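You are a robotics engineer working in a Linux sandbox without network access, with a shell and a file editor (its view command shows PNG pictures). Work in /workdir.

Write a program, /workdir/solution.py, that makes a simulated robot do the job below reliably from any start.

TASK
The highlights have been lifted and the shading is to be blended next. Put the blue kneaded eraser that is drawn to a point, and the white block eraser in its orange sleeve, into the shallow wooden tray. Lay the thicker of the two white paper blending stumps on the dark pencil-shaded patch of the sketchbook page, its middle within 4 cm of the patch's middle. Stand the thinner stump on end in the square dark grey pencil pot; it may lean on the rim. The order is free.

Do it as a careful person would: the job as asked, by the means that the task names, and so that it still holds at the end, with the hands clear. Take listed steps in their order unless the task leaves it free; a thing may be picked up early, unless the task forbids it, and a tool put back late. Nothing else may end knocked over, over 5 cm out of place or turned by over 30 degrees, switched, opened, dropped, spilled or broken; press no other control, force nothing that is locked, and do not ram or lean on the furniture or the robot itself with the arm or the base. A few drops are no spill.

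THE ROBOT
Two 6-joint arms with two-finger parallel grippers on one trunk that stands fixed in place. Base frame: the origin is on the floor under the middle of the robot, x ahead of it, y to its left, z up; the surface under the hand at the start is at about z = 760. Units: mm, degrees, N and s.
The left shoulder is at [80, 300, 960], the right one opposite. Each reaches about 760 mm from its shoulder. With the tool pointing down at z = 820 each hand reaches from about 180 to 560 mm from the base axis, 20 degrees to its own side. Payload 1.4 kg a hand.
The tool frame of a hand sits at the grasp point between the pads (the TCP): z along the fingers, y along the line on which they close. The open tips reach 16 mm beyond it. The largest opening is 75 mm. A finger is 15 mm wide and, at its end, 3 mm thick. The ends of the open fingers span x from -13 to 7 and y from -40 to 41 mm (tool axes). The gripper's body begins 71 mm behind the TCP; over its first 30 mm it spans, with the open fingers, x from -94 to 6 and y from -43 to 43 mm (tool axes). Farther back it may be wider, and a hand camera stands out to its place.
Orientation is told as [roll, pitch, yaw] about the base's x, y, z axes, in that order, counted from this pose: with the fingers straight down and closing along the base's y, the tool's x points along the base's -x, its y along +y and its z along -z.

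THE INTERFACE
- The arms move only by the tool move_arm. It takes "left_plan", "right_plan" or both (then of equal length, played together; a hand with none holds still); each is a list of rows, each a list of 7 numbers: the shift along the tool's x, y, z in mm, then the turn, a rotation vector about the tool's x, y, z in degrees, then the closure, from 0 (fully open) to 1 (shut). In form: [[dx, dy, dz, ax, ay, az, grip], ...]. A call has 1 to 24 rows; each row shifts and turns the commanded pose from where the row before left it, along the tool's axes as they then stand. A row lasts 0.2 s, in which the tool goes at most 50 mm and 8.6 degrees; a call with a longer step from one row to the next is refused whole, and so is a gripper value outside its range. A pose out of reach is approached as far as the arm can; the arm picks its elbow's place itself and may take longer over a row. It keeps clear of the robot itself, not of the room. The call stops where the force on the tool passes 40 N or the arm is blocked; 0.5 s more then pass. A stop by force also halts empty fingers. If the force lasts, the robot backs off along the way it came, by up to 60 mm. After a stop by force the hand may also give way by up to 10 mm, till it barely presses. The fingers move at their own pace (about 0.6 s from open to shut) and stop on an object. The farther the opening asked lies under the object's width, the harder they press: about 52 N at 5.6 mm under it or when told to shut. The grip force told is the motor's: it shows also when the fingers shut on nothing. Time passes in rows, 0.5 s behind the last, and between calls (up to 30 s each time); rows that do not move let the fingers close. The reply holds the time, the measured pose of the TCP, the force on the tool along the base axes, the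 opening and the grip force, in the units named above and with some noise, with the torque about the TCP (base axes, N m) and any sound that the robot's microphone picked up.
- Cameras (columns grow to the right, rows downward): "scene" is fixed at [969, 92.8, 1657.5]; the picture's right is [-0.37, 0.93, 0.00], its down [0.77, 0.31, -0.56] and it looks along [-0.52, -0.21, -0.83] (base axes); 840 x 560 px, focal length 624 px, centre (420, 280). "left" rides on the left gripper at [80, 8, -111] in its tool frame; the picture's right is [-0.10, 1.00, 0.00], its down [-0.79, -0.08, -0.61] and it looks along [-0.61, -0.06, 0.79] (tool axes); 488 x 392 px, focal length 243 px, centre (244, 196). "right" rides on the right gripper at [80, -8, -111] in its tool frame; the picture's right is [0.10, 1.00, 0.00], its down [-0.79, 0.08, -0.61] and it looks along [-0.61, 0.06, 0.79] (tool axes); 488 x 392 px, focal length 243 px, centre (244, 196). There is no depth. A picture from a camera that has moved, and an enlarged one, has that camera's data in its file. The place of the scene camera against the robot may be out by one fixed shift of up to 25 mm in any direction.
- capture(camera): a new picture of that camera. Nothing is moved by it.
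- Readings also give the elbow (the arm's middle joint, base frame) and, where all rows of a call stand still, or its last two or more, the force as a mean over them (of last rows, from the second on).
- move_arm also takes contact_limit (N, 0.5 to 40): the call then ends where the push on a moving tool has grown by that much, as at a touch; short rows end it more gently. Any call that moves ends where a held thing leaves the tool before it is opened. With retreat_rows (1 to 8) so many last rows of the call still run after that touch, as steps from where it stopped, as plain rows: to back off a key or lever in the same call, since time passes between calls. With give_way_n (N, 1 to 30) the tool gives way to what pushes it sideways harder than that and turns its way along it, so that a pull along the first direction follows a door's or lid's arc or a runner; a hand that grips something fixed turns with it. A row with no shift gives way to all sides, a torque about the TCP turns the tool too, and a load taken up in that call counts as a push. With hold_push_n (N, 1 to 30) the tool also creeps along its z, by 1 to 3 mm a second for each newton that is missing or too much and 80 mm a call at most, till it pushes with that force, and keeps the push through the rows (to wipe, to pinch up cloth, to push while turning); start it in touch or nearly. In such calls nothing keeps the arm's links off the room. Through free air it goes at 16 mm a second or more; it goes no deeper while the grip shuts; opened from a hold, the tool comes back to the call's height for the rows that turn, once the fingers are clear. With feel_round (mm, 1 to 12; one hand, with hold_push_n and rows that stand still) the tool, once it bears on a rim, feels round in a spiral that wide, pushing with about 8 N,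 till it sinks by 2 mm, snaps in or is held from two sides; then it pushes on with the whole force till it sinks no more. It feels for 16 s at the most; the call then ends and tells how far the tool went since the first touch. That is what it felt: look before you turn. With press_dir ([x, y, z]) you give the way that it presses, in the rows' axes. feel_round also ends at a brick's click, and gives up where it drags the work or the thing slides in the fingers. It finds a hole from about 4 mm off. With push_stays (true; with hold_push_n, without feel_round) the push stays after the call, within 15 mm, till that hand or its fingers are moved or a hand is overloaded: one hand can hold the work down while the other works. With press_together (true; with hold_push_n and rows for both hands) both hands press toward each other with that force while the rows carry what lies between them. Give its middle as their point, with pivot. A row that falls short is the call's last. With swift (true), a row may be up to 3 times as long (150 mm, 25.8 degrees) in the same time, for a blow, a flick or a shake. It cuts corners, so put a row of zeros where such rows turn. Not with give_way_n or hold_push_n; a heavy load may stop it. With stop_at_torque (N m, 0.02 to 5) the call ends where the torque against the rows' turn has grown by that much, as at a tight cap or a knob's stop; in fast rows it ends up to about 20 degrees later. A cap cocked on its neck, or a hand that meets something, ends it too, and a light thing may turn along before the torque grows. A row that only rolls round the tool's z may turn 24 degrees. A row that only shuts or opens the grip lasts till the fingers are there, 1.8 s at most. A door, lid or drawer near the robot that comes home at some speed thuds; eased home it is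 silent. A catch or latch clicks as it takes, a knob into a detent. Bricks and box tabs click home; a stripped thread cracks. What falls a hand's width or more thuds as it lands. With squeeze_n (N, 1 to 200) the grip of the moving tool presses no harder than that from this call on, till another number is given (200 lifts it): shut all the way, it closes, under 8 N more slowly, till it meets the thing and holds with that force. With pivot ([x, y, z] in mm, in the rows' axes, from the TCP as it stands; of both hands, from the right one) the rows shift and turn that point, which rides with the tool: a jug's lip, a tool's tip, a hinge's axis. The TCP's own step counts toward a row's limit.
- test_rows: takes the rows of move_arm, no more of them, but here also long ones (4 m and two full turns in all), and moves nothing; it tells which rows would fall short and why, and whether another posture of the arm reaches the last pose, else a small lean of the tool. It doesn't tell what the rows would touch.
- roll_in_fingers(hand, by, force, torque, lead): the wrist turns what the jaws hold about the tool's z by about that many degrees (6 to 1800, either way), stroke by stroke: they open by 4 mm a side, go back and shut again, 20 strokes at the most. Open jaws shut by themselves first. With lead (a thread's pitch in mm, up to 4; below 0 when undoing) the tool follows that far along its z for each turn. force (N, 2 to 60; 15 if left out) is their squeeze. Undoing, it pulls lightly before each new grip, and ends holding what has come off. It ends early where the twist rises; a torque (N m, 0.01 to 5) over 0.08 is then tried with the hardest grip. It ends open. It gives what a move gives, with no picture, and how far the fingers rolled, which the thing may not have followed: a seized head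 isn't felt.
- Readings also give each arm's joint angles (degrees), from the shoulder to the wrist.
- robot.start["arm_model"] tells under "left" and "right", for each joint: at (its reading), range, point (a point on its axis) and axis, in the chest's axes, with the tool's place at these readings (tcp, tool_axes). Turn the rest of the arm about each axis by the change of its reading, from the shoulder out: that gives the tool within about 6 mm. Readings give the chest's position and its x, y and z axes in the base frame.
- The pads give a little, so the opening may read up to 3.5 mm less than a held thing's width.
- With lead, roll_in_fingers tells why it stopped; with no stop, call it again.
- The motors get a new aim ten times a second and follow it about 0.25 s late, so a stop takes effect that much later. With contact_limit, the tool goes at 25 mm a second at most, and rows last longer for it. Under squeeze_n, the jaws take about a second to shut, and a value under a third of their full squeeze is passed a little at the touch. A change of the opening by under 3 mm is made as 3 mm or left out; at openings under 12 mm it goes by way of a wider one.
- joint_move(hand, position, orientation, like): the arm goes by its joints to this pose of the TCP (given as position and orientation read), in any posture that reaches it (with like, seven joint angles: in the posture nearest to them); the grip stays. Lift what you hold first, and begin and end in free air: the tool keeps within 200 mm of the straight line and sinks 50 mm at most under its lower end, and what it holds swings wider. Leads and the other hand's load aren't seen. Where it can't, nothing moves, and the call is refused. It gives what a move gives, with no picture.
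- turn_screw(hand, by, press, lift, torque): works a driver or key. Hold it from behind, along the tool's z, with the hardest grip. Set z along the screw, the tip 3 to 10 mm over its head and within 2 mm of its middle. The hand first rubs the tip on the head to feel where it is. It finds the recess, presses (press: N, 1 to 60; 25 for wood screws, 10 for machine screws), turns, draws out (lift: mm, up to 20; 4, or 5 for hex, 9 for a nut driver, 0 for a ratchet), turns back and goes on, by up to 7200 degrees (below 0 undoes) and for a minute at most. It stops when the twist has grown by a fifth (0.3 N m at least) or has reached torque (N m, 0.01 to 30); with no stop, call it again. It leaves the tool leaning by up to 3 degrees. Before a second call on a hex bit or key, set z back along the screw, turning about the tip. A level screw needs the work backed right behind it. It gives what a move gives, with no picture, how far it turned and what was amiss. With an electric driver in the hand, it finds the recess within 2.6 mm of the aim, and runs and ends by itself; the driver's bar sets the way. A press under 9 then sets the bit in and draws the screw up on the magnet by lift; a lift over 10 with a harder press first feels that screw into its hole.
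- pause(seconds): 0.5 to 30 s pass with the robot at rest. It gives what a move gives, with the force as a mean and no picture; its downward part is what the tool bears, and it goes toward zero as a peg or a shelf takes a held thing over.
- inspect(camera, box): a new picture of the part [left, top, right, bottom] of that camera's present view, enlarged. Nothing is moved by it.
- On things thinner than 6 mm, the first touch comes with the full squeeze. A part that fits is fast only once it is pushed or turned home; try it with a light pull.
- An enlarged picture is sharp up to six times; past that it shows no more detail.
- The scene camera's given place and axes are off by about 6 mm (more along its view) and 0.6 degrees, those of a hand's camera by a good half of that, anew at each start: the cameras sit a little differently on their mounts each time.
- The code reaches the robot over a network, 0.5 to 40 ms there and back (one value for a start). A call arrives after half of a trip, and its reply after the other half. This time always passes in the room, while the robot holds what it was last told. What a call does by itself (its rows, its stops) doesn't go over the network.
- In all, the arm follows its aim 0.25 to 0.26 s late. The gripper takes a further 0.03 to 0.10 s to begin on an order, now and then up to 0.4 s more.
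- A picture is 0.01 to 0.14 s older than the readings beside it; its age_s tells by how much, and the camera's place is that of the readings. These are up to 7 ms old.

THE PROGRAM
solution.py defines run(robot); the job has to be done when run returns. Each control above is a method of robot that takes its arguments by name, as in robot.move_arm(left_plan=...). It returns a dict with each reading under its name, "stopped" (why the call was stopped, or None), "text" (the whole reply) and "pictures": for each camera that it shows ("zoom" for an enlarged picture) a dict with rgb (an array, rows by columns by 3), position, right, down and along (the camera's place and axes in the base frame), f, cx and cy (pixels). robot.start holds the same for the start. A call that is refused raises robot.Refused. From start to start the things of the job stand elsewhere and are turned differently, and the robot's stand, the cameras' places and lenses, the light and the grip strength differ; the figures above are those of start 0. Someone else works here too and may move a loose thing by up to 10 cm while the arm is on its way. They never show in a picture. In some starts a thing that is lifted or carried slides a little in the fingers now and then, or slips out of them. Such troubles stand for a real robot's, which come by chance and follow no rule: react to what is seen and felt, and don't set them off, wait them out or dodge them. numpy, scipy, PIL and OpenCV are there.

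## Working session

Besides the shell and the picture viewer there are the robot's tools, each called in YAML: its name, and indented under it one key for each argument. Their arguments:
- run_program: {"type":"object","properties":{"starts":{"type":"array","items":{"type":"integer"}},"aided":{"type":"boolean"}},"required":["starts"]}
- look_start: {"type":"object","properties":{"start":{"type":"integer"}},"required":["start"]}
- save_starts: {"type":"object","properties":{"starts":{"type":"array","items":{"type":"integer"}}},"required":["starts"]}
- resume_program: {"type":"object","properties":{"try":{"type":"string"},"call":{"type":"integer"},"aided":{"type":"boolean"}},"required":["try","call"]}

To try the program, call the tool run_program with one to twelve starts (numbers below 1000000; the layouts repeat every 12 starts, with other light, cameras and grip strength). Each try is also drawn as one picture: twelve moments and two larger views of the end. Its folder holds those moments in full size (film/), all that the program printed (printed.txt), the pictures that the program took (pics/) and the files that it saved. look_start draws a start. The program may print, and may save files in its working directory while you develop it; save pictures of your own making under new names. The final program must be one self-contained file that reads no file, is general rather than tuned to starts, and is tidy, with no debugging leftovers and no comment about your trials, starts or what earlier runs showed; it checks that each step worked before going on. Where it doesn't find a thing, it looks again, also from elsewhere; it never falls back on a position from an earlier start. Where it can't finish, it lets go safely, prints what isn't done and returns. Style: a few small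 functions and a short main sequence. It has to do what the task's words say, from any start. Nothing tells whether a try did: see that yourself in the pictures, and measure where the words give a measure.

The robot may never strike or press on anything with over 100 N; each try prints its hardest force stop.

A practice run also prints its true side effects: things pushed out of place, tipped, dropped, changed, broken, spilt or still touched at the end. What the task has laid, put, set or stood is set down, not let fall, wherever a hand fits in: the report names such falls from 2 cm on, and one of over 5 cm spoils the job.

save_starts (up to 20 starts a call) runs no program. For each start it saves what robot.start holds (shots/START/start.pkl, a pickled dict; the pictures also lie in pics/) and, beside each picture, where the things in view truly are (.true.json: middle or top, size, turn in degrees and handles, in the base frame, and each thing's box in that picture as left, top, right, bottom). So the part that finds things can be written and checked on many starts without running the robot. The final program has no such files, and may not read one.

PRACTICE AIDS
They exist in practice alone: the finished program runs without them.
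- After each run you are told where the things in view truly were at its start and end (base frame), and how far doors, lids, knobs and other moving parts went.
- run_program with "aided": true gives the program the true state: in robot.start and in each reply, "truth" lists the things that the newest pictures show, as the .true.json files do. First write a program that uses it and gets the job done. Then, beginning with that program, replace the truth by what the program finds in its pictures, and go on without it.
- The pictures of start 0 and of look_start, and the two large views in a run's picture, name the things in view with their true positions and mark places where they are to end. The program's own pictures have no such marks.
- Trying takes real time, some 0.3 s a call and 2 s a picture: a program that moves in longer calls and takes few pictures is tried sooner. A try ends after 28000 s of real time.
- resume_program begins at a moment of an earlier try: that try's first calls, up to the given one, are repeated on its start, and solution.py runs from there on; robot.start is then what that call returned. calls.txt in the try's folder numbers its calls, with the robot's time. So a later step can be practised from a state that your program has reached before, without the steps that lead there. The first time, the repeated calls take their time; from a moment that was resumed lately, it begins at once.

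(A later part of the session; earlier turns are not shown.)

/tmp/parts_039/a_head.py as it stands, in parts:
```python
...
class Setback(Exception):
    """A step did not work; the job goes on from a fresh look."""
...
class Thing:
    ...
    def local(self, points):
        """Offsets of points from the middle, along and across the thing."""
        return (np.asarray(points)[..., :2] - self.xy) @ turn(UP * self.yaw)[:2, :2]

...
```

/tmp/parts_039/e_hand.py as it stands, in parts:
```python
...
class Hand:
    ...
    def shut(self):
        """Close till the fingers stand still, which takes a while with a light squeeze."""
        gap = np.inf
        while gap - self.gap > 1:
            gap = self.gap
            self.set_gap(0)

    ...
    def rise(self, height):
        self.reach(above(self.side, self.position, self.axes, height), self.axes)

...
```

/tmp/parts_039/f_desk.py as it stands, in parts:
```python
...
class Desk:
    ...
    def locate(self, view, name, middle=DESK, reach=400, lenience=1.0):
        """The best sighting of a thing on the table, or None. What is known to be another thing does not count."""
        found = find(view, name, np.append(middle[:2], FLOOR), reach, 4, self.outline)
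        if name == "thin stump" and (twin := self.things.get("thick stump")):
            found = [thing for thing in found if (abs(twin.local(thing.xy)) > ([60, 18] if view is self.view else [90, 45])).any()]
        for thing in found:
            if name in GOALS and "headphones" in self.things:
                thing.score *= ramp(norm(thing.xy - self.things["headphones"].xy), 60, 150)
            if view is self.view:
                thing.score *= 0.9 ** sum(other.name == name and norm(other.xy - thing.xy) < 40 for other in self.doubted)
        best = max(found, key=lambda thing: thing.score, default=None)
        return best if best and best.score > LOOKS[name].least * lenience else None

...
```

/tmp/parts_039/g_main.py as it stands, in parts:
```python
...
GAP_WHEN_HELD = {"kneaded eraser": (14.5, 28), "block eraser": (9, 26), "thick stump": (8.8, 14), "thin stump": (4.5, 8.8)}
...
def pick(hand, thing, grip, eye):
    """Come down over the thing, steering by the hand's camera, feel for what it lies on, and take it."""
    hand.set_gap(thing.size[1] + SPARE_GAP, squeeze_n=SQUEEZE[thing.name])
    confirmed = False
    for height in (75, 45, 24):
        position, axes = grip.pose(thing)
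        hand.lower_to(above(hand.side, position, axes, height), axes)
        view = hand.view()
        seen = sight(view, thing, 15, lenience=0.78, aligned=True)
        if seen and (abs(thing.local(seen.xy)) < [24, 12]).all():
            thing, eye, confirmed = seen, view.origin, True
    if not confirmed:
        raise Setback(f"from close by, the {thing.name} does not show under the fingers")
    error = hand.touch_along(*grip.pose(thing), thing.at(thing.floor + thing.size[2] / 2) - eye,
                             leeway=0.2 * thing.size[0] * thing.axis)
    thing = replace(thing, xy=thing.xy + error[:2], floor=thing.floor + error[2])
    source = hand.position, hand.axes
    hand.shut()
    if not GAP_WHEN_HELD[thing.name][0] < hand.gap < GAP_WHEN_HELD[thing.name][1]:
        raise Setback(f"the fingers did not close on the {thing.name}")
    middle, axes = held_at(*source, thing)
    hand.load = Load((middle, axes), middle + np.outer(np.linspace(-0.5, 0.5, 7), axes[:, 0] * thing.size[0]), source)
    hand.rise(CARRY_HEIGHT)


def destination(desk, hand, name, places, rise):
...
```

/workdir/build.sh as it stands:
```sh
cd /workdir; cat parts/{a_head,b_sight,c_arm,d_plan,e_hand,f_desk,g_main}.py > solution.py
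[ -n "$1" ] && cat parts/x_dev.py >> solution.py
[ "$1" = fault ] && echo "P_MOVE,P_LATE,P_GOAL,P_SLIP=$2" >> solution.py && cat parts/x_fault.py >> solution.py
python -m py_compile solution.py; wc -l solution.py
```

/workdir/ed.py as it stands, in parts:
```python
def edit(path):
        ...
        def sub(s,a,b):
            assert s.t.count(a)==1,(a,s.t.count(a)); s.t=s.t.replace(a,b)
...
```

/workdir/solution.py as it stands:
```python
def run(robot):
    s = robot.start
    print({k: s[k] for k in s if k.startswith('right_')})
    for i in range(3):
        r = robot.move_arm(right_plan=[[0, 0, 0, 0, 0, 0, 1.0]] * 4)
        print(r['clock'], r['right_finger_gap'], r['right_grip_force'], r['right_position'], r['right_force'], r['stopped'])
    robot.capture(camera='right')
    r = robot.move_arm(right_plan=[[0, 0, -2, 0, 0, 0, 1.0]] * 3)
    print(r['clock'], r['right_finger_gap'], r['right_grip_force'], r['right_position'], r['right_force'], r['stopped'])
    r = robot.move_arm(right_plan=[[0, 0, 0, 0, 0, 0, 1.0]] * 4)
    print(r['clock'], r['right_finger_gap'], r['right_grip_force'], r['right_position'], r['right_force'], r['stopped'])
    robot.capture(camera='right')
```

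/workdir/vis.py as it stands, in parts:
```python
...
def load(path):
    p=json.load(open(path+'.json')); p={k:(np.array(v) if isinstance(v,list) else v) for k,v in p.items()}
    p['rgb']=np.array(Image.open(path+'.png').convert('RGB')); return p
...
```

resume_program:
  try: "runs/039_start3010"
  call: 26
  aided: true

```text
start 3010: the program ran to its end; ended at 59 s after 7 calls; force stops 0; side effects: sketchbook is still touched; pointed eraser is still touched; picture: runs/040_start3010/film.png
truly, at the start (base frame, mm): pointed kneaded eraser middle [384.0, -95.0, 772.0]; wooden tool tray middle [436.0, 92.0, 769.0], turned 1.0 degrees; white block eraser middle [392.0, 249.0, 766.0], turned 127.0 degrees; thick blending stump middle [460.0, -220.0, 771.0], turned -180.0 degrees; sketchbook middle [499.0, -214.0, 763.0], turned 179.0 degrees; thin blending stump middle [471.0, 248.0, 764.0], turned 66.0 degrees; pencil pot middle [683.0, 173.0, 809.0], turned -69.0 degrees; pencil shaving middle [315.0, -373.0, 761.0], turned -180.0 degrees; phone volume key middle [477.0, -138.0, 771.0], slid to -0.0 (shut 0.0, open 1.0); thin paper sheet middle [555.0, -210.0, 765.0], its own corners [[709.0, -4.0, 764.0], [432.0, 15.0, 765.0], [401.0, -422.0, 765.0], [680.0, -414.0, 765.0]], 100% lying open; mobile phone middle [516.0, -99.0, 771.0], turned 179.0 degrees; plain wooden pencil middle [724.0, -339.0, 763.0], turned 85.0 degrees; yellow pencil middle [680.0, -498.0, 764.0], turned -108.0 degrees; dark green pencil middle [701.0, -485.0, 764.0], turned -102.0 degrees; sketchbook cover middle [482.0, -644.0, 763.0], turned to 0.0 degrees (shut 180.0, open 0.0); round kneaded eraser middle [779.0, -296.0, 769.0]
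truly, at the end (base frame, mm): pointed kneaded eraser middle [384.0, -92.0, 772.0]; wooden tool tray middle [436.0, 92.0, 769.0], turned 1.0 degrees; white block eraser middle [392.0, 249.0, 766.0], turned 127.0 degrees; thick blending stump middle [460.0, -220.0, 771.0], turned -180.0 degrees; sketchbook middle [499.0, -214.0, 763.0], turned 179.0 degrees; thin blending stump middle [471.0, 248.0, 764.0], turned 66.0 degrees; pencil pot middle [683.0, 173.0, 809.0], turned -69.0 degrees; phone volume key middle [477.0, -138.0, 771.0], slid to -0.0 (shut 0.0, open 1.0); mobile phone middle [516.0, -99.0, 771.0], turned 179.0 degrees; thin paper sheet middle [555.0, -210.0, 765.0], its own corners [[709.0, -4.0, 764.0], [432.0, 15.0, 765.0], [401.0, -422.0, 765.0], [680.0, -414.0, 765.0]], 100% lying open; plain ear cup middle [799.0, -30.0, 801.0], turned to 0.0 degrees (shut 0.0, open 95.0); plain wooden pencil middle [724.0, -339.0, 763.0], turned 85.0 degrees; keyed ear cup middle [821.0, -122.0, 800.0], turned to 0.0 degrees (shut 0.0, open 95.0); round kneaded eraser middle [779.0, -296.0, 769.0]
truly, parts that move: phone volume key slides from 0 (shut) to 1 (open) mm: -0 at the start, -0 to -0 on the way, -0 at the end; sketchbook cover turns from 180 (shut) to 0 (open) degrees: 0 at the start, 0 to 0 on the way, 0 at the end; plain ear cup turns from 0 (shut) to 95 (open) degrees: 0 at the start, 0 to 0 on the way, 0 at the end; keyed ear cup turns from 0 (shut) to 95 (open) degrees: 0 at the start, 0 to 0 on the way, 0 at the end
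{'right_position': [382.0, -79.4, 788.2], 'right_orientation': [-0.1, -19.8, 24.8], 'right_force': [0.8, 0.9, 3.7], 'right_moment': [-0.14, 0.06, -0.05], 'right_finger_gap': 47.9, 'right_grip_force': 0.0, 'right_joint angles': [34.8, 30.6, 0.0, 111.9, 18.0, 93.4, 9.4], 'right_elbow': [186.9, -212.1, 1186.8]}
53.1 38.9 1.0 [382.4, -79.9, 788.2] [0.3, -0.2, 3.5] None
54.5 38.9 1.0 [382.4, -79.9, 788.2] [0.3, -0.4, 4.1] None
55.8 38.9 0.5 [382.4, -79.9, 788.2] [0.1, 1.8, 3.4] None
57.2 26.1 0.0 [381.4, -80.2, 788.9] [0.7, -0.4, -0.6] None
58.5 20.5 1.4 [381.2, -80.8, 788.6] [0.5, 0.0, 0.4] None
```

```bash
cd /workdir && cat > /tmp/e.py <<'EOF'
from ed import edit
with edit('parts/g_main.py') as e:
    e.sub('''    source = hand.position, hand.axes
    hand.shut()
    if not GAP_WHEN_HELD[thing.name][0] < hand.gap < GAP_WHEN_HELD[thing.name][1]:
        raise Setback(f"the fingers did not close on the {thing.name}")
''','''    source = hand.position, hand.axes
    narrowest, widest = GAP_WHEN_HELD[thing.name]
    hand.shut()
    if hand.gap > widest:  # fingertips that still bear on the floor can stall a light squeeze
        hand.rise(1.5)
        hand.shut()
    if not narrowest < hand.gap < widest:
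        raise Setback(f"the fingers did not close on the {thing.name}")
''')
with edit('parts/f_desk.py') as e:
    e.sub('''            found = [thing for thing in found if (abs(twin.local(thing.xy)) > ([60, 18] if view is self.view else [90, 45])).any()]
''','''            apart = [60, 18] if view is self.view else [90, 45]
            found = [thing for thing in found if (abs(twin.local(thing.xy)) > apart).any()]
''')
EOF
python -c "import sys; sys.path.insert(0,'.'); exec(open('/tmp/e.py').read())" && bash build.sh dev
```

```text
1236 solution.py
```

run_program:
  starts: [3010]
  aided: true

```text
start 3010: the program ran to its end; ended at 309 s after 203 calls; force stops 0; side effects: none; picture: runs/041_start3010/film.png
truly, at the start (base frame, mm): pointed kneaded eraser middle [384.0, -95.0, 772.0]; wooden tool tray middle [436.0, 92.0, 769.0], turned 1.0 degrees; white block eraser middle [392.0, 249.0, 766.0], turned 127.0 degrees; thick blending stump middle [460.0, -220.0, 771.0], turned -180.0 degrees; sketchbook middle [499.0, -214.0, 763.0], turned 179.0 degrees; thin blending stump middle [471.0, 248.0, 764.0], turned 66.0 degrees; pencil pot middle [683.0, 173.0, 809.0], turned -69.0 degrees; pencil shaving middle [315.0, -373.0, 761.0], turned -180.0 degrees; phone volume key middle [477.0, -138.0, 771.0], slid to -0.0 (shut 0.0, open 1.0); thin paper sheet middle [555.0, -210.0, 765.0], its own corners [[709.0, -4.0, 764.0], [432.0, 15.0, 765.0], [401.0, -422.0, 765.0], [680.0, -414.0, 765.0]], 100% lying open; mobile phone middle [516.0, -99.0, 771.0], turned 179.0 degrees; plain wooden pencil middle [724.0, -339.0, 763.0], turned 85.0 degrees; yellow pencil middle [680.0, -498.0, 764.0], turned -108.0 degrees; dark green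 pencil middle [701.0, -485.0, 764.0], turned -102.0 degrees; sketchbook cover middle [482.0, -644.0, 763.0], turned to 0.0 degrees (shut 180.0, open 0.0); round kneaded eraser middle [779.0, -296.0, 769.0]
truly, at the end (base frame, mm): pointed kneaded eraser middle [394.0, 100.0, 771.0]; wooden tool tray middle [435.0, 91.0, 769.0], turned 0.0 degrees; white block eraser middle [468.0, 90.0, 770.0], turned 168.0 degrees; thick blending stump middle [384.0, -107.0, 771.0], turned -100.0 degrees; sketchbook middle [499.0, -214.0, 763.0], turned 179.0 degrees; thin blending stump middle [719.0, 157.0, 828.0], turned -17.0 degrees; pencil pot middle [683.0, 173.0, 809.0], turned -68.0 degrees; sketchbook cover middle [482.0, -644.0, 763.0], turned to -0.0 degrees (shut 180.0, open 0.0)
truly, parts that move: phone volume key slides from 0 (shut) to 1 (open) mm: -0 at the start, -0 to -0 on the way, -0 at the end; sketchbook cover turns from 180 (shut) to 0 (open) degrees: 0 at the start, 0 to 0 on the way, -0 at the end; plain ear cup turns from 0 (shut) to 95 (open) degrees: 0 at the start, 0 to 0 on the way, 0 at the end; keyed ear cup turns from 0 (shut) to 95 (open) degrees: 0 at the start, 0 to 0 on the way, 0 at the end; phone power key slides from 0 (shut) to 1 (open) mm: -0 at the start, -0 to -0 on the way, -0 at the end; headphones power key slides from 0 (shut) to 1 (open) mm: -0 at the start, -0 to -0 on the way, -0 at the end
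The kneaded eraser is at the tray.
The block eraser is at the tray.
The thick stump is at the patch.
The thin stump is at the pot.
```

```bash
cd /workdir && head -12 runs/041_start3010/dbg.txt | cut -c1-150; python - <<'EOF'
import pickle
L=pickle.load(open('/workdir/runs/041_start3010/log.pkl','rb'))
for i,e in enumerate(L[24:36],24):
    r=e['reply']; print(i,e['tag'][-50:],r.get('right_finger_gap'),r.get('right_position'))
EOF
bash build.sh && awk '{ if (length($0)>130) print FNR": "length($0) }' solution.py; grep -c "dbg\|pickle" solution.py
```

```text
6 survey [0. 0.] [] headp 1.00 [808. -59.] -9|tray 1.00 (15,-15,-0)|patch 1.00 [ 394. -122.] 85|pot 0.99 (19,15,2)|knead 1.00 (5,28,0)|block 1.00 (-20
6 plan kneaded eraser right 0 0 20 0 
9  recog knead 1.00 (-15,-12,0) 8.0
13  sight pick knead 1.00 (-14,-14,0)
16  sight pick knead 1.00 (-12,-13,0)
19  sight pick knead 1.00 (-12,-14,0)
25  touch [-1.  1.  1.] 48.8
28  gap 18.2
30  recog tray 0.63 (-2,29,1) 0.0
39  touch [ 2.  0. 12.] 18.2
48  sight survey knead 1.00 (13,23,0)
48 survey [-12.  44.] ['knead'] headp 1.00 [795. -22.] -7|tray 1.00 (4,29,1)|patch 1.00 [383. -76.] 87|pot 1.00 (-27,19,2)|knead 1.00 (13,23,0)|block 
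24 _along/touch_down/reach/follow/play:kneaded eraser 49.5 [382.9, -79.3, 787.8]
25 /touch_along/touch_down/follow/play:kneaded eraser 48.8 [382.6, -78.5, 788.5]
26 fer/transfer/pick/shut/set_gap/play:kneaded eraser 22.1 [384.2, -79.5, 788.4]
27 fer/transfer/pick/shut/set_gap/play:kneaded eraser 22.1 [384.2, -79.5, 788.4]
28 ransfer/pick/rise/reach/follow/play:kneaded eraser 18.2 [382.1, -81.4, 837.1]
29 fer/transfer/lay/travel/follow/play:kneaded eraser 18.2 [418.3, 105.2, 834.4]
30 transfer/transfer/lay/check/view:kneaded eraser None None
31 fer/lay/set_down/travel/follow/play:kneaded eraser 18.2 [388.8, 115.6, 818.7]
32 set_down/lower_to/reach/follow/play:kneaded eraser 18.2 [392.7, 120.2, 813.1]
33 t_down/touch_down/reach/follow/play:kneaded eraser 18.2 [390.0, 117.6, 805.3]
34 t_down/touch_down/reach/follow/play:kneaded eraser 18.2 [391.6, 118.5, 797.8]
35 t_down/touch_down/reach/follow/play:kneaded eraser 18.2 [392.1, 119.8, 792.7]
1176 solution.py
0
```

run_program:
  starts: [3012,3013,3014,3015,3016,3017,3018,3019,3020,3021,3022,3023]

```text
start 3012: the program ran to its end; ended at 363 s after 258 calls; force stops 0; side effects: none; picture: runs/042_start3012/film.png
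truly, at the start (base frame, mm): pointed kneaded eraser middle [384.0, -195.0, 772.0]; wooden tool tray middle [338.0, 7.0, 769.0], turned -3.0 degrees; white block eraser middle [468.0, 132.0, 766.0], turned -78.0 degrees; thick blending stump middle [460.0, -320.0, 771.0], turned -180.0 degrees; sketchbook middle [499.0, -314.0, 763.0], turned 179.0 degrees; thin blending stump middle [638.0, 151.0, 764.0], turned -36.0 degrees; pencil pot middle [717.0, 5.0, 809.0], turned 10.0 degrees; phone volume key middle [477.0, -238.0, 771.0], slid to -0.0 (shut 0.0, open 1.0); mobile phone middle [516.0, -199.0, 771.0], turned 179.0 degrees; thin paper sheet middle [555.0, -310.0, 765.0], its own corners [[709.0, -104.0, 764.0], [432.0, -85.0, 765.0], [401.0, -522.0, 765.0], [680.0, -514.0, 765.0]], 100% lying open; plain wooden pencil middle [724.0, -439.0, 763.0], turned 85.0 degrees; white eraser chip middle [752.0, -166.0, 762.0], turned -180.0 degrees; round kneaded eraser middle [779.0, -396.0, 769.0]; clear wrapper middle [783.0, -402.0, 761.0], its own corners [[802.0, -386.0, 760.0], [764.0, -377.0, 760.0], [765.0, -419.0, 761.0], [806.0, -423.0, 762.0]], 100% lying open; yellow pencil middle [680.0, -598.0, 764.0], turned -108.0 degrees; dark green pencil middle [701.0, -585.0, 764.0], turned -102.0 degrees
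truly, at the end (base frame, mm): pointed kneaded eraser middle [308.0, 18.0, 771.0]; wooden tool tray middle [337.0, 9.0, 769.0], turned -4.0 degrees; white block eraser middle [378.0, 12.0, 770.0], turned -79.0 degrees; thick blending stump middle [380.0, -208.0, 771.0], turned -91.0 degrees; sketchbook middle [499.0, -314.0, 763.0], turned 179.0 degrees; thin blending stump middle [741.0, 36.0, 828.0], turned 60.0 degrees; pencil pot middle [718.0, 5.0, 809.0], turned 9.0 degrees; pencil shaving middle [315.0, -473.0, 761.0], turned -180.0 degrees; sketchbook cover middle [482.0, -744.0, 763.0], turned to -0.0 degrees (shut 180.0, open 0.0)
truly, parts that move: phone volume key slides from 0 (shut) to 1 (open) mm: -0 at the start, -0 to -0 on the way, -0 at the end; sketchbook cover turns from 180 (shut) to 0 (open) degrees: 0 at the start, 0 to 0 on the way, -0 at the end; plain ear cup turns from 0 (shut) to 95 (open) degrees: 0 at the start, 0 to 0 on the way, 0 at the end; keyed ear cup turns from 0 (shut) to 95 (open) degrees: 0 at the start, 0 to 0 on the way, 0 at the end; phone power key slides from 0 (shut) to 1 (open) mm: -0 at the start, -0 to -0 on the way, -0 at the end
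The kneaded eraser is at the tray.
The block eraser is at the tray.
The thick stump is at the patch.
The thin stump is at the pot.

start 3013: the program ran to its end; ended at 288 s after 197 calls; force stops 0; side effects: none; picture: runs/042_start3013/film.png
truly, at the start (base frame, mm): pointed kneaded eraser middle [384.0, -195.0, 772.0]; wooden tool tray middle [387.0, 6.0, 769.0], turned -160.0 degrees; white block eraser middle [440.0, 185.0, 766.0], turned -153.0 degrees; thick blending stump middle [460.0, -320.0, 771.0], turned -180.0 degrees; sketchbook middle [499.0, -314.0, 763.0], turned 179.0 degrees; thin blending stump middle [420.0, 240.0, 764.0], turned 8.0 degrees; pencil pot middle [584.0, 50.0, 809.0], turned 125.0 degrees; phone volume key middle [477.0, -238.0, 771.0], slid to -0.0 (shut 0.0, open 1.0); mobile phone middle [516.0, -199.0, 771.0], turned 179.0 degrees; thin paper sheet middle [555.0, -310.0, 765.0], its own corners [[709.0, -104.0, 764.0], [432.0, -85.0, 765.0], [401.0, -522.0, 765.0], [680.0, -514.0, 765.0]], 100% lying open; pencil shaving middle [315.0, -473.0, 761.0], turned -180.0 degrees; plain wooden pencil middle [724.0, -439.0, 763.0], turned 85.0 degrees; clear wrapper middle [783.0, -402.0, 761.0], its own corners [[802.0, -386.0, 760.0], [764.0, -377.0, 760.0], [765.0, -419.0, 761.0], [806.0, -423.0, 762.0]], 100% lying open; yellow pencil middle [680.0, -598.0, 764.0], turned -108.0 degrees; dark green pencil middle [701.0, -585.0, 764.0], turned -102.0 degrees; keyed ear cup middle [821.0, -222.0, 800.0], turned to 0.0 degrees (shut 0.0, open 95.0)
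truly, at the end (base frame, mm): pointed kneaded eraser middle [346.0, -1.0, 771.0]; wooden tool tray middle [386.0, 8.0, 769.0], turned -160.0 degrees; white block eraser middle [418.0, 19.0, 770.0], turned -160.0 degrees; thick blending stump middle [387.0, -199.0, 771.0], turned -96.0 degrees; sketchbook middle [499.0, -314.0, 763.0], turned 179.0 degrees; thin blending stump middle [624.0, 45.0, 827.0], turned -8.0 degrees; pencil pot middle [587.0, 50.0, 809.0], turned 128.0 degrees; pencil shaving middle [315.0, -473.0, 761.0], turned -180.0 degrees; sketchbook cover middle [482.0, -744.0, 763.0], turned to -0.0 degrees (shut 180.0, open 0.0)
truly, parts that move: phone volume key slides from 0 (shut) to 1 (open) mm: -0 at the start, -0 to -0 on the way, -0 at the end; keyed ear cup turns from 0 (shut) to 95 (open) degrees: 0 at the start, 0 to 0 on the way, 0 at the end; sketchbook cover turns from 180 (shut) to 0 (open) degrees: 0 at the start, 0 to 0 on the way, -0 at the end; plain ear cup turns from 0 (shut) to 95 (open) degrees: 0 at the start, 0 to 0 on the way, 0 at the end; phone power key slides from 0 (shut) to 1 (open) mm: -0 at the start, -0 to -0 on the way, -0 at the end
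The kneaded eraser is at the tray.
The block eraser is at the tray.
The thick stump is at the patch.
The thin stump is at the pot.

start 3014: the program ran to its end; ended at 287 s after 204 calls; force stops 0; side effects: none; picture: runs/042_start3014/film.png
truly, at the start (base frame, mm): pointed kneaded eraser middle [334.0, -195.0, 772.0]; wooden tool tray middle [361.0, 20.0, 769.0], turned 177.0 degrees; white block eraser middle [393.0, 166.0, 766.0], turned -122.0 degrees; thick blending stump middle [410.0, -320.0, 771.0], turned -180.0 degrees; sketchbook middle [449.0, -314.0, 763.0], turned 179.0 degrees; thin blending stump middle [525.0, 109.0, 764.0], turned 10.0 degrees; pencil pot middle [557.0, 22.0, 809.0], turned -121.0 degrees; phone volume key middle [427.0, -238.0, 771.0], slid to -0.0 (shut 0.0, open 1.0); phone power key middle [427.0, -210.0, 771.0], slid to -0.0 (shut 0.0, open 1.0); thin paper sheet middle [505.0, -310.0, 765.0], its own corners [[659.0, -104.0, 764.0], [382.0, -85.0, 765.0], [351.0, -522.0, 765.0], [630.0, -514.0, 765.0]], 100% lying open; mobile phone middle [466.0, -199.0, 771.0], turned 179.0 degrees; keyed ear cup middle [771.0, -222.0, 800.0], turned to 0.0 degrees (shut 0.0, open 95.0); yellow pencil middle [630.0, -598.0, 764.0], turned -108.0 degrees; dark green pencil middle [651.0, -585.0, 764.0], turned -102.0 degrees; plain ear cup middle [749.0, -130.0, 801.0], turned to 0.0 degrees (shut 0.0, open 95.0); folding headphones middle [762.0, -168.0, 784.0], turned -180.0 degrees
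truly, at the end (base frame, mm): pointed kneaded eraser middle [318.0, 26.0, 771.0]; wooden tool tray middle [362.0, 21.0, 769.0], turned 177.0 degrees; white block eraser middle [405.0, 16.0, 770.0], turned -140.0 degrees; thick blending stump middle [336.0, -206.0, 771.0], turned -96.0 degrees; sketchbook middle [449.0, -314.0, 763.0], turned 179.0 degrees; thin blending stump middle [522.0, 13.0, 827.0], turned 25.0 degrees; pencil pot middle [558.0, 19.0, 809.0], turned -122.0 degrees; sketchbook cover middle [432.0, -744.0, 763.0], turned to -0.0 degrees (shut 180.0, open 0.0)
truly, parts that move: phone volume key slides from 0 (shut) to 1 (open) mm: -0 at the start, -0 to -0 on the way, -0 at the end; phone power key slides from 0 (shut) to 1 (open) mm: -0 at the start, -0 to -0 on the way, -0 at the end; keyed ear cup turns from 0 (shut) to 95 (open) degrees: 0 at the start, 0 to 0 on the way, 0 at the end; plain ear cup turns from 0 (shut) to 95 (open) degrees: 0 at the start, 0 to 0 on the way, 0 at the end; sketchbook cover turns from 180 (shut) to 0 (open) degrees: 0 at the start, 0 to 0 on the way, -0 at the end
The kneaded eraser is at the tray.
The block eraser is at the tray.
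The thick stump is at the patch.
The thin stump is at the pot.

start 3015: the program ran to its end; ended at 824 s after 530 calls; force stops 0; side effects: none; picture: runs/042_start3015/film.png
truly, at the start (base frame, mm): pointed kneaded eraser middle [384.0, -145.0, 772.0]; wooden tool tray middle [370.0, 74.0, 769.0], turned -37.0 degrees; white block eraser middle [428.0, 275.0, 766.0], turned 58.0 degrees; thick blending stump middle [460.0, -270.0, 771.0], turned -180.0 degrees; sketchbook middle [499.0, -264.0, 763.0], turned 179.0 degrees; thin blending stump middle [519.0, 221.0, 764.0], turned -73.0 degrees; pencil pot middle [628.0, 69.0, 809.0], turned -22.0 degrees; phone volume key middle [477.0, -188.0, 771.0], slid to -0.0 (shut 0.0, open 1.0); thin paper sheet middle [555.0, -260.0, 765.0], its own corners [[709.0, -54.0, 764.0], [432.0, -35.0, 765.0], [401.0, -472.0, 765.0], [680.0, -464.0, 765.0]], 100% lying open; mobile phone middle [516.0, -149.0, 771.0], turned 179.0 degrees; plain wooden pencil middle [724.0, -389.0, 763.0], turned 85.0 degrees; yellow pencil middle [680.0, -548.0, 764.0], turned -108.0 degrees; dark green pencil middle [701.0, -535.0, 764.0], turned -102.0 degrees; round kneaded eraser middle [779.0, -346.0, 769.0]; clear wrapper middle [783.0, -352.0, 761.0], its own corners [[802.0, -336.0, 760.0], [764.0, -327.0, 760.0], [765.0, -369.0, 761.0], [806.0, -373.0, 762.0]], 100% lying open; sketchbook cover middle [482.0, -694.0, 763.0], turned to 0.0 degrees (shut 180.0, open 0.0)
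truly, at the end (base frame, mm): pointed kneaded eraser middle [337.0, 102.0, 771.0]; wooden tool tray middle [370.0, 76.0, 769.0], turned -37.0 degrees; white block eraser middle [398.0, 58.0, 770.0], turned -23.0 degrees; thick blending stump middle [376.0, -155.0, 771.0], turned -89.0 degrees; sketchbook middle [499.0, -264.0, 763.0], turned 179.0 degrees; thin blending stump middle [664.0, 84.0, 828.0], turned -157.0 degrees; pencil pot middle [628.0, 69.0, 809.0], turned -23.0 degrees; sketchbook cover middle [482.0, -694.0, 763.0], turned to -0.0 degrees (shut 180.0, open 0.0)
truly, parts that move: phone volume key slides from 0 (shut) to 1 (open) mm: -0 at the start, -0 to -0 on the way, -0 at the end; sketchbook cover turns from 180 (shut) to 0 (open) degrees: 0 at the start, 0 to 0 on the way, -0 at the end; plain ear cup turns from 0 (shut) to 95 (open) degrees: 0 at the start, 0 to 0 on the way, 0 at the end; keyed ear cup turns from 0 (shut) to 95 (open) degrees: 0 at the start, 0 to 0 on the way, 0 at the end; phone power key slides from 0 (shut) to 1 (open) mm: -0 at the start, -0 to -0 on the way, -0 at the end; headphones power key slides from 0 (shut) to 1 (open) mm: -0 at the start, -0 to -0 on the way, -0 at the end
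Setback with the thick stump: the patch is not where it was
Setback with the thick stump: the patch is not where it was
Setback with the thick stump: the patch is not where it was
Setback with the thick stump: the patch is not where it was
The kneaded eraser is at the tray.
The block eraser is at the tray.
Not done: the thick stump is not at the patch.
The thin stump is at the pot.

start 3016: the program ran to its end; ended at 315 s after 213 calls; force stops 0; side effects: none; picture: runs/042_start3016/film.png
truly, at the start (base frame, mm): pointed kneaded eraser middle [613.0, 102.0, 773.0]; wooden tool tray middle [462.0, -117.0, 769.0], turned 82.0 degrees; white block eraser middle [330.0, -84.0, 766.0], turned -16.0 degrees; thick blending stump middle [685.0, -25.0, 771.0], turned 178.0 degrees; sketchbook middle [724.0, -20.0, 763.0], turned 177.0 degrees; thin blending stump middle [223.0, -17.0, 764.0], turned 106.0 degrees; pencil pot middle [439.0, 175.0, 809.0], turned -91.0 degrees; plain ear cup middle [580.0, 299.0, 801.0], turned to 0.0 degrees (shut 0.0, open 95.0); folding headphones middle [618.0, 312.0, 784.0], turned -90.0 degrees; white eraser chip middle [616.0, 252.0, 762.0], turned -90.0 degrees; keyed ear cup middle [672.0, 321.0, 800.0], turned to 0.0 degrees (shut 0.0, open 95.0); sketchbook cover middle [693.0, -450.0, 755.0], turned to -2.0 degrees (shut 180.0, open 0.0); mobile phone middle [745.0, 94.0, 771.0], turned 177.0 degrees; eraser case lid middle [697.0, 580.0, 787.0], turned to -0.0 degrees (shut 0.0, open 120.0); eraser case middle [700.0, 580.0, 773.0], turned -90.0 degrees
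truly, at the end (base frame, mm): pointed kneaded eraser middle [473.0, -83.0, 771.0]; wooden tool tray middle [466.0, -115.0, 769.0], turned 82.0 degrees; white block eraser middle [459.0, -150.0, 770.0], turned -40.0 degrees; thick blending stump middle [600.0, 88.0, 771.0], turned -144.0 degrees; sketchbook middle [724.0, -20.0, 763.0], turned 177.0 degrees; thin blending stump middle [468.0, 149.0, 827.0], turned 134.0 degrees; pencil pot middle [441.0, 174.0, 809.0], turned -88.0 degrees
truly, parts that move: plain ear cup turns from 0 (shut) to 95 (open) degrees: 0 at the start, 0 to 0 on the way, 0 at the end; keyed ear cup turns from 0 (shut) to 95 (open) degrees: 0 at the start, 0 to 0 on the way, 0 at the end; sketchbook cover turns from 180 (shut) to 0 (open) degrees: -2 at the start, -2 to -2 on the way, -2 at the end; eraser case lid turns from 0 (shut) to 120 (open) degrees: -0 at the start, -0 to -0 on the way, -0 at the end; headphones power key slides from 0 (shut) to 1 (open) mm: -0 at the start, -0 to -0 on the way, -0 at the end; phone volume key slides from 0 (shut) to 1 (open) mm: -0 at the start, -0 to -0 on the way, -0 at the end; phone power key slides from 0 (shut) to 1 (open) mm: -0 at the start, -0 to -0 on the way, -0 at the end
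The kneaded eraser is at the tray.
The block eraser is at the tray.
The thick stump is at the patch.
The thin stump is at the pot.

start 3017: the program ran to its end; ended at 297 s after 206 calls; force stops 0; side effects: none; picture: runs/042_start3017/film.png
truly, at the start (base frame, mm): pointed kneaded eraser middle [384.0, -145.0, 772.0]; wooden tool tray middle [420.0, 30.0, 769.0], turned -180.0 degrees; white block eraser middle [427.0, 144.0, 766.0], turned -76.0 degrees; thick blending stump middle [460.0, -270.0, 771.0], turned 180.0 degrees; sketchbook middle [499.0, -264.0, 763.0], turned 179.0 degrees; thin blending stump middle [519.0, 163.0, 764.0], turned 57.0 degrees; pencil pot middle [625.0, 118.0, 809.0], turned 105.0 degrees; phone volume key middle [477.0, -188.0, 771.0], slid to -0.0 (shut 0.0, open 1.0); thin paper sheet middle [555.0, -260.0, 765.0], its own corners [[709.0, -54.0, 764.0], [432.0, -35.0, 765.0], [401.0, -472.0, 765.0], [680.0, -464.0, 765.0]], 100% lying open; mobile phone middle [516.0, -149.0, 771.0], turned 179.0 degrees; yellow pencil middle [680.0, -548.0, 764.0], turned -108.0 degrees; dark green pencil middle [701.0, -535.0, 764.0], turned -102.0 degrees; sketchbook cover middle [482.0, -694.0, 763.0], turned to 0.0 degrees (shut 180.0, open 0.0); keyed ear cup middle [821.0, -172.0, 800.0], turned to 0.0 degrees (shut 0.0, open 95.0)
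truly, at the end (base frame, mm): pointed kneaded eraser middle [382.0, 34.0, 771.0]; wooden tool tray middle [422.0, 31.0, 769.0], turned 180.0 degrees; white block eraser middle [466.0, 41.0, 770.0], turned -135.0 degrees; thick blending stump middle [388.0, -151.0, 771.0], turned -101.0 degrees; sketchbook middle [499.0, -264.0, 763.0], turned 179.0 degrees; thin blending stump middle [665.0, 103.0, 826.0], turned 150.0 degrees; pencil pot middle [633.0, 115.0, 809.0], turned 112.0 degrees; sketchbook cover middle [482.0, -694.0, 763.0], turned to -0.0 degrees (shut 180.0, open 0.0)
truly, parts that move: phone volume key slides from 0 (shut) to 1 (open) mm: -0 at the start, -0 to -0 on the way, -0 at the end; sketchbook cover turns from 180 (shut) to 0 (open) degrees: 0 at the start, 0 to 0 on the way, -0 at the end; keyed ear cup turns from 0 (shut) to 95 (open) degrees: 0 at the start, 0 to 0 on the way, 0 at the end; plain ear cup turns from 0 (shut) to 95 (open) degrees: 0 at the start, 0 to 0 on the way, 0 at the end; phone power key slides from 0 (shut) to 1 (open) mm: -0 at the start, -0 to -0 on the way, -0 at the end
The kneaded eraser is at the tray.
The block eraser is at the tray.
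The thick stump is at the patch.
The thin stump is at the pot.

start 3018: the program ran to its end; ended at 294 s after 207 calls; force stops 0; side effects: none; picture: runs/042_start3018/film.png
truly, at the start (base frame, mm): pointed kneaded eraser middle [384.0, -145.0, 772.0]; wooden tool tray middle [404.0, 52.0, 769.0], turned 176.0 degrees; white block eraser middle [443.0, 251.0, 766.0], turned -96.0 degrees; thick blending stump middle [460.0, -270.0, 771.0], turned -180.0 degrees; sketchbook middle [499.0, -264.0, 763.0], turned 179.0 degrees; thin blending stump middle [530.0, 212.0, 764.0], turned -88.0 degrees; pencil pot middle [594.0, 79.0, 809.0], turned 168.0 degrees; phone volume key middle [477.0, -188.0, 771.0], slid to -0.0 (shut 0.0, open 1.0); thin paper sheet middle [555.0, -260.0, 765.0], its own corners [[709.0, -54.0, 764.0], [432.0, -35.0, 765.0], [401.0, -472.0, 765.0], [680.0, -464.0, 765.0]], 100% lying open; mobile phone middle [516.0, -149.0, 771.0], turned 179.0 degrees; plain wooden pencil middle [724.0, -389.0, 763.0], turned 85.0 degrees; yellow pencil middle [680.0, -548.0, 764.0], turned -108.0 degrees; dark green pencil middle [701.0, -535.0, 764.0], turned -102.0 degrees; sketchbook cover middle [482.0, -694.0, 763.0], turned to 0.0 degrees (shut 180.0, open 0.0)
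truly, at the end (base frame, mm): pointed kneaded eraser middle [366.0, 53.0, 771.0]; wooden tool tray middle [405.0, 53.0, 769.0], turned 176.0 degrees; white block eraser middle [445.0, 48.0, 770.0], turned -50.0 degrees; thick blending stump middle [379.0, -155.0, 771.0], turned -95.0 degrees; sketchbook middle [499.0, -264.0, 763.0], turned 179.0 degrees; thin blending stump middle [626.0, 98.0, 827.0], turned -138.0 degrees; pencil pot middle [594.0, 79.0, 809.0], turned 168.0 degrees; sketchbook cover middle [482.0, -694.0, 763.0], turned to -0.0 degrees (shut 180.0, open 0.0)
truly, parts that move: phone volume key slides from 0 (shut) to 1 (open) mm: -0 at the start, -0 to -0 on the way, -0 at the end; sketchbook cover turns from 180 (shut) to 0 (open) degrees: 0 at the start, 0 to 0 on the way, -0 at the end; plain ear cup turns from 0 (shut) to 95 (open) degrees: 0 at the start, 0 to 0 on the way, 0 at the end; keyed ear cup turns from 0 (shut) to 95 (open) degrees: 0 at the start, 0 to 0 on the way, 0 at the end; phone power key slides from 0 (shut) to 1 (open) mm: -0 at the start, -0 to -0 on the way, -0 at the end
The kneaded eraser is at the tray.
The block eraser is at the tray.
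The thick stump is at the patch.
The thin stump is at the pot.

start 3019: the program ran to its end; ended at 367 s after 252 calls; force stops 0; side effects: none; picture: runs/042_start3019/film.png
truly, at the start (base frame, mm): pointed kneaded eraser middle [384.0, -195.0, 772.0]; wooden tool tray middle [365.0, 71.0, 769.0], turned 13.0 degrees; white block eraser middle [483.0, 194.0, 766.0], turned -166.0 degrees; thick blending stump middle [460.0, -320.0, 771.0], turned -180.0 degrees; sketchbook middle [499.0, -314.0, 763.0], turned 179.0 degrees; thin blending stump middle [599.0, 174.0, 764.0], turned 132.0 degrees; pencil pot middle [626.0, 11.0, 809.0], turned -176.0 degrees; phone volume key middle [477.0, -238.0, 771.0], slid to -0.0 (shut 0.0, open 1.0); mobile phone middle [516.0, -199.0, 771.0], turned 179.0 degrees; thin paper sheet middle [555.0, -310.0, 765.0], its own corners [[709.0, -104.0, 764.0], [432.0, -85.0, 765.0], [401.0, -522.0, 765.0], [680.0, -514.0, 765.0]], 100% lying open; plain wooden pencil middle [724.0, -439.0, 763.0], turned 85.0 degrees; round kneaded eraser middle [779.0, -396.0, 769.0]; clear wrapper middle [783.0, -402.0, 761.0], its own corners [[802.0, -386.0, 760.0], [764.0, -377.0, 760.0], [765.0, -419.0, 761.0], [806.0, -423.0, 762.0]], 100% lying open; yellow pencil middle [680.0, -598.0, 764.0], turned -108.0 degrees; headphones power key middle [811.0, -202.0, 831.0], slid to -0.0 (shut 0.0, open 1.0); dark green pencil middle [701.0, -585.0, 764.0], turned -102.0 degrees
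truly, at the end (base frame, mm): pointed kneaded eraser middle [326.0, 62.0, 771.0]; wooden tool tray middle [364.0, 69.0, 769.0], turned 12.0 degrees; white block eraser middle [392.0, 76.0, 770.0], turned 176.0 degrees; thick blending stump middle [381.0, -204.0, 771.0], turned -98.0 degrees; sketchbook middle [499.0, -314.0, 763.0], turned 179.0 degrees; thin blending stump middle [660.0, -13.0, 827.0], turned -56.0 degrees; pencil pot middle [629.0, 9.0, 809.0], turned -174.0 degrees; sketchbook cover middle [482.0, -744.0, 763.0], turned to -0.0 degrees (shut 180.0, open 0.0)
truly, parts that move: phone volume key slides from 0 (shut) to 1 (open) mm: -0 at the start, -0 to -0 on the way, -0 at the end; headphones power key slides from 0 (shut) to 1 (open) mm: -0 at the start, -0 to -0 on the way, -0 at the end; sketchbook cover turns from 180 (shut) to 0 (open) degrees: 0 at the start, 0 to 0 on the way, -0 at the end; plain ear cup turns from 0 (shut) to 95 (open) degrees: 0 at the start, 0 to 0 on the way, 0 at the end; keyed ear cup turns from 0 (shut) to 95 (open) degrees: 0 at the start, 0 to 0 on the way, 0 at the end; phone power key slides from 0 (shut) to 1 (open) mm: -0 at the start, -0 to -0 on the way, -0 at the end
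The kneaded eraser is at the tray.
The block eraser is at the tray.
The thick stump is at the patch.
The thin stump is at the pot.

start 3020: the program ran to its end; ended at 363 s after 254 calls; force stops 0; side effects: none; picture: runs/042_start3020/film.png
truly, at the start (base frame, mm): pointed kneaded eraser middle [384.0, -145.0, 772.0]; wooden tool tray middle [355.0, 65.0, 769.0], turned 11.0 degrees; white block eraser middle [382.0, 234.0, 766.0], turned -79.0 degrees; thick blending stump middle [460.0, -270.0, 771.0], turned -180.0 degrees; sketchbook middle [499.0, -264.0, 763.0], turned 179.0 degrees; thin blending stump middle [572.0, 232.0, 764.0], turned -163.0 degrees; pencil pot middle [724.0, 71.0, 809.0], turned -84.0 degrees; phone volume key middle [477.0, -188.0, 771.0], slid to -0.0 (shut 0.0, open 1.0); thin paper sheet middle [555.0, -260.0, 765.0], its own corners [[709.0, -54.0, 764.0], [432.0, -35.0, 765.0], [401.0, -472.0, 765.0], [680.0, -464.0, 765.0]], 100% lying open; mobile phone middle [516.0, -149.0, 771.0], turned 179.0 degrees; plain wooden pencil middle [724.0, -389.0, 763.0], turned 85.0 degrees; yellow pencil middle [680.0, -548.0, 764.0], turned -108.0 degrees; dark green pencil middle [701.0, -535.0, 764.0], turned -102.0 degrees; round kneaded eraser middle [779.0, -346.0, 769.0]; clear wrapper middle [783.0, -352.0, 761.0], its own corners [[802.0, -336.0, 760.0], [764.0, -327.0, 760.0], [765.0, -369.0, 761.0], [806.0, -373.0, 762.0]], 100% lying open; sketchbook cover middle [482.0, -694.0, 763.0], turned to 0.0 degrees (shut 180.0, open 0.0)
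truly, at the end (base frame, mm): pointed kneaded eraser middle [319.0, 51.0, 771.0]; wooden tool tray middle [354.0, 62.0, 769.0], turned 11.0 degrees; white block eraser middle [385.0, 64.0, 770.0], turned -18.0 degrees; thick blending stump middle [383.0, -149.0, 771.0], turned -101.0 degrees; sketchbook middle [499.0, -264.0, 763.0], turned 179.0 degrees; thin blending stump middle [753.0, 100.0, 827.0], turned -123.0 degrees; pencil pot middle [727.0, 74.0, 809.0], turned -88.0 degrees; sketchbook cover middle [482.0, -694.0, 763.0], turned to -0.0 degrees (shut 180.0, open 0.0)
truly, parts that move: phone volume key slides from 0 (shut) to 1 (open) mm: -0 at the start, -0 to -0 on the way, -0 at the end; sketchbook cover turns from 180 (shut) to 0 (open) degrees: 0 at the start, 0 to 0 on the way, -0 at the end; phone power key slides from 0 (shut) to 1 (open) mm: -0 at the start, -0 to -0 on the way, -0 at the end; plain ear cup turns from 0 (shut) to 95 (open) degrees: 0 at the start, 0 to 0 on the way, 0 at the end; keyed ear cup turns from 0 (shut) to 95 (open) degrees: 0 at the start, 0 to 0 on the way, 0 at the end; headphones power key slides from 0 (shut) to 1 (open) mm: -0 at the start, -0 to -0 on the way, -0 at the end
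The kneaded eraser is at the tray.
The block eraser is at the tray.
The thick stump is at the patch.
The thin stump is at the pot.

start 3021: the program ran to its end; ended at 369 s after 245 calls; force stops 0; side effects: none; picture: runs/042_start3021/film.png
truly, at the start (base frame, mm): pointed kneaded eraser middle [536.0, -127.0, 772.0]; wooden tool tray middle [333.0, 16.0, 769.0], turned -13.0 degrees; white block eraser middle [415.0, 188.0, 766.0], turned 78.0 degrees; thick blending stump middle [417.0, -211.0, 771.0], turned 94.0 degrees; sketchbook middle [426.0, -249.0, 763.0], turned 93.0 degrees; thin blending stump middle [495.0, 172.0, 764.0], turned 120.0 degrees; pencil pot middle [688.0, 51.0, 809.0], turned -178.0 degrees; thin paper sheet middle [433.0, -306.0, 765.0], its own corners [[649.0, -444.0, 764.0], [649.0, -167.0, 765.0], [211.0, -167.0, 765.0], [239.0, -444.0, 765.0]], 100% lying open; mobile phone middle [542.0, -259.0, 771.0], turned 93.0 degrees; plain wooden pencil middle [674.0, -439.0, 763.0], turned 85.0 degrees; white eraser chip middle [702.0, -166.0, 762.0], turned -180.0 degrees; round kneaded eraser middle [729.0, -396.0, 769.0]; clear wrapper middle [733.0, -402.0, 761.0], its own corners [[752.0, -386.0, 760.0], [714.0, -377.0, 760.0], [715.0, -419.0, 761.0], [756.0, -423.0, 762.0]], 100% lying open; keyed ear cup middle [771.0, -222.0, 800.0], turned to 0.0 degrees (shut 0.0, open 95.0); yellow pencil middle [630.0, -598.0, 764.0], turned -108.0 degrees; dark green pencil middle [651.0, -585.0, 764.0], turned -102.0 degrees
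truly, at the end (base frame, mm): pointed kneaded eraser middle [372.0, 8.0, 771.0]; wooden tool tray middle [334.0, 17.0, 769.0], turned -12.0 degrees; white block eraser middle [301.0, 23.0, 770.0], turned 31.0 degrees; thick blending stump middle [529.0, -126.0, 771.0], turned -3.0 degrees; sketchbook middle [426.0, -249.0, 763.0], turned 93.0 degrees; thin blending stump middle [718.0, 26.0, 827.0], turned 134.0 degrees; pencil pot middle [690.0, 50.0, 809.0], turned -176.0 degrees; thin paper sheet middle [435.0, -308.0, 765.0], its own corners [[651.0, -446.0, 764.0], [650.0, -168.0, 765.0], [212.0, -170.0, 765.0], [240.0, -447.0, 764.0]], 100% lying open
truly, parts that move: keyed ear cup turns from 0 (shut) to 95 (open) degrees: 0 at the start, 0 to 0 on the way, 0 at the end; plain ear cup turns from 0 (shut) to 95 (open) degrees: 0 at the start, 0 to 0 on the way, 0 at the end; phone power key slides from 0 (shut) to 1 (open) mm: -0 at the start, -0 to -0 on the way, -0 at the end; phone volume key slides from 0 (shut) to 1 (open) mm: -0 at the start, -0 to -0 on the way, -0 at the end; sketchbook cover turns from 180 (shut) to 0 (open) degrees: -2 at the start, -2 to -2 on the way, -2 at the end; headphones power key slides from 0 (shut) to 1 (open) mm: -0 at the start, -0 to -0 on the way, -0 at the end
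The kneaded eraser is at the tray.
The block eraser is at the tray.
The thick stump is at the patch.
The thin stump is at the pot.

start 3022: the program ran to its end; ended at 316 s after 211 calls; force stops 0; side effects: none; picture: runs/042_start3022/film.png
truly, at the start (base frame, mm): pointed kneaded eraser middle [384.0, -95.0, 772.0]; wooden tool tray middle [436.0, 92.0, 769.0], turned 1.0 degrees; white block eraser middle [392.0, 249.0, 766.0], turned 127.0 degrees; thick blending stump middle [460.0, -220.0, 771.0], turned -180.0 degrees; sketchbook middle [499.0, -214.0, 763.0], turned 179.0 degrees; thin blending stump middle [471.0, 248.0, 764.0], turned 66.0 degrees; pencil pot middle [683.0, 173.0, 809.0], turned -69.0 degrees; pencil shaving middle [315.0, -373.0, 761.0], turned -180.0 degrees; phone volume key middle [477.0, -138.0, 771.0], slid to -0.0 (shut 0.0, open 1.0); thin paper sheet middle [555.0, -210.0, 765.0], its own corners [[709.0, -4.0, 764.0], [432.0, 15.0, 765.0], [401.0, -422.0, 765.0], [680.0, -414.0, 765.0]], 100% lying open; phone power key middle [477.0, -110.0, 771.0], slid to -0.0 (shut 0.0, open 1.0); mobile phone middle [516.0, -99.0, 771.0], turned 179.0 degrees; plain wooden pencil middle [724.0, -339.0, 763.0], turned 85.0 degrees; yellow pencil middle [680.0, -498.0, 764.0], turned -108.0 degrees; dark green pencil middle [701.0, -485.0, 764.0], turned -102.0 degrees; sketchbook cover middle [482.0, -644.0, 763.0], turned to 0.0 degrees (shut 180.0, open 0.0)
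truly, at the end (base frame, mm): pointed kneaded eraser middle [391.0, 82.0, 771.0]; wooden tool tray middle [435.0, 90.0, 769.0], turned 1.0 degrees; white block eraser middle [472.0, 75.0, 770.0], turned 165.0 degrees; thick blending stump middle [376.0, -97.0, 771.0], turned -96.0 degrees; sketchbook middle [499.0, -214.0, 763.0], turned 179.0 degrees; thin blending stump middle [720.0, 158.0, 828.0], turned -21.0 degrees; pencil pot middle [685.0, 173.0, 809.0], turned -67.0 degrees; sketchbook cover middle [482.0, -644.0, 763.0], turned to -0.0 degrees (shut 180.0, open 0.0)
truly, parts that move: phone volume key slides from 0 (shut) to 1 (open) mm: -0 at the start, -0 to -0 on the way, -0 at the end; phone power key slides from 0 (shut) to 1 (open) mm: -0 at the start, -0 to -0 on the way, -0 at the end; sketchbook cover turns from 180 (shut) to 0 (open) degrees: 0 at the start, 0 to 0 on the way, -0 at the end; plain ear cup turns from 0 (shut) to 95 (open) degrees: 0 at the start, 0 to 0 on the way, 0 at the end; keyed ear cup turns from 0 (shut) to 95 (open) degrees: 0 at the start, 0 to 0 on the way, 0 at the end; headphones power key slides from 0 (shut) to 1 (open) mm: -0 at the start, -0 to -0 on the way, -0 at the end
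The kneaded eraser is at the tray.
The block eraser is at the tray.
The thick stump is at the patch.
The thin stump is at the pot.

start 3023: the program ran to its end; ended at 303 s after 205 calls; force stops 0; side effects: none; picture: runs/042_start3023/film.png
truly, at the start (base frame, mm): pointed kneaded eraser middle [334.0, -95.0, 772.0]; wooden tool tray middle [352.0, 100.0, 769.0], turned 168.0 degrees; white block eraser middle [322.0, 255.0, 766.0], turned -96.0 degrees; thick blending stump middle [410.0, -220.0, 771.0], turned -180.0 degrees; sketchbook middle [449.0, -214.0, 763.0], turned 179.0 degrees; thin blending stump middle [418.0, 259.0, 764.0], turned -67.0 degrees; pencil pot middle [705.0, 109.0, 809.0], turned -42.0 degrees; thin paper sheet middle [505.0, -210.0, 765.0], its own corners [[659.0, -4.0, 764.0], [382.0, 15.0, 765.0], [351.0, -422.0, 765.0], [630.0, -414.0, 765.0]], 100% lying open; phone volume key middle [427.0, -138.0, 771.0], slid to -0.0 (shut 0.0, open 1.0); phone power key middle [427.0, -110.0, 771.0], slid to -0.0 (shut 0.0, open 1.0); mobile phone middle [466.0, -99.0, 771.0], turned 179.0 degrees; plain wooden pencil middle [674.0, -339.0, 763.0], turned 85.0 degrees; yellow pencil middle [630.0, -498.0, 764.0], turned -108.0 degrees; dark green pencil middle [651.0, -485.0, 764.0], turned -102.0 degrees; clear wrapper middle [733.0, -302.0, 761.0], its own corners [[752.0, -286.0, 760.0], [714.0, -277.0, 760.0], [715.0, -319.0, 761.0], [756.0, -323.0, 762.0]], 100% lying open; sketchbook cover middle [432.0, -644.0, 763.0], turned to 0.0 degrees (shut 180.0, open 0.0)
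truly, at the end (base frame, mm): pointed kneaded eraser middle [390.0, 89.0, 771.0]; wooden tool tray middle [349.0, 97.0, 769.0], turned 169.0 degrees; white block eraser middle [310.0, 104.0, 770.0], turned -42.0 degrees; thick blending stump middle [318.0, -102.0, 771.0], turned -93.0 degrees; sketchbook middle [449.0, -214.0, 763.0], turned 179.0 degrees; thin blending stump middle [704.0, 103.0, 806.0], turned 7.0 degrees; pencil pot middle [704.0, 103.0, 809.0], turned -38.0 degrees; sketchbook cover middle [432.0, -644.0, 763.0], turned to -0.0 degrees (shut 180.0, open 0.0)
truly, parts that move: phone volume key slides from 0 (shut) to 1 (open) mm: -0 at the start, -0 to -0 on the way, -0 at the end; phone power key slides from 0 (shut) to 1 (open) mm: -0 at the start, -0 to -0 on the way, -0 at the end; sketchbook cover turns from 180 (shut) to 0 (open) degrees: 0 at the start, 0 to 0 on the way, -0 at the end; plain ear cup turns from 0 (shut) to 95 (open) degrees: 0 at the start, 0 to 0 on the way, 0 at the end; keyed ear cup turns from 0 (shut) to 95 (open) degrees: 0 at the start, 0 to 0 on the way, 0 at the end; headphones power key slides from 0 (shut) to 1 (open) mm: -0 at the start, -0 to -0 on the way, -0 at the end
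The kneaded eraser is at the tray.
The block eraser is at the tray.
The thick stump is at the patch.
The thin stump is at the pot.
```

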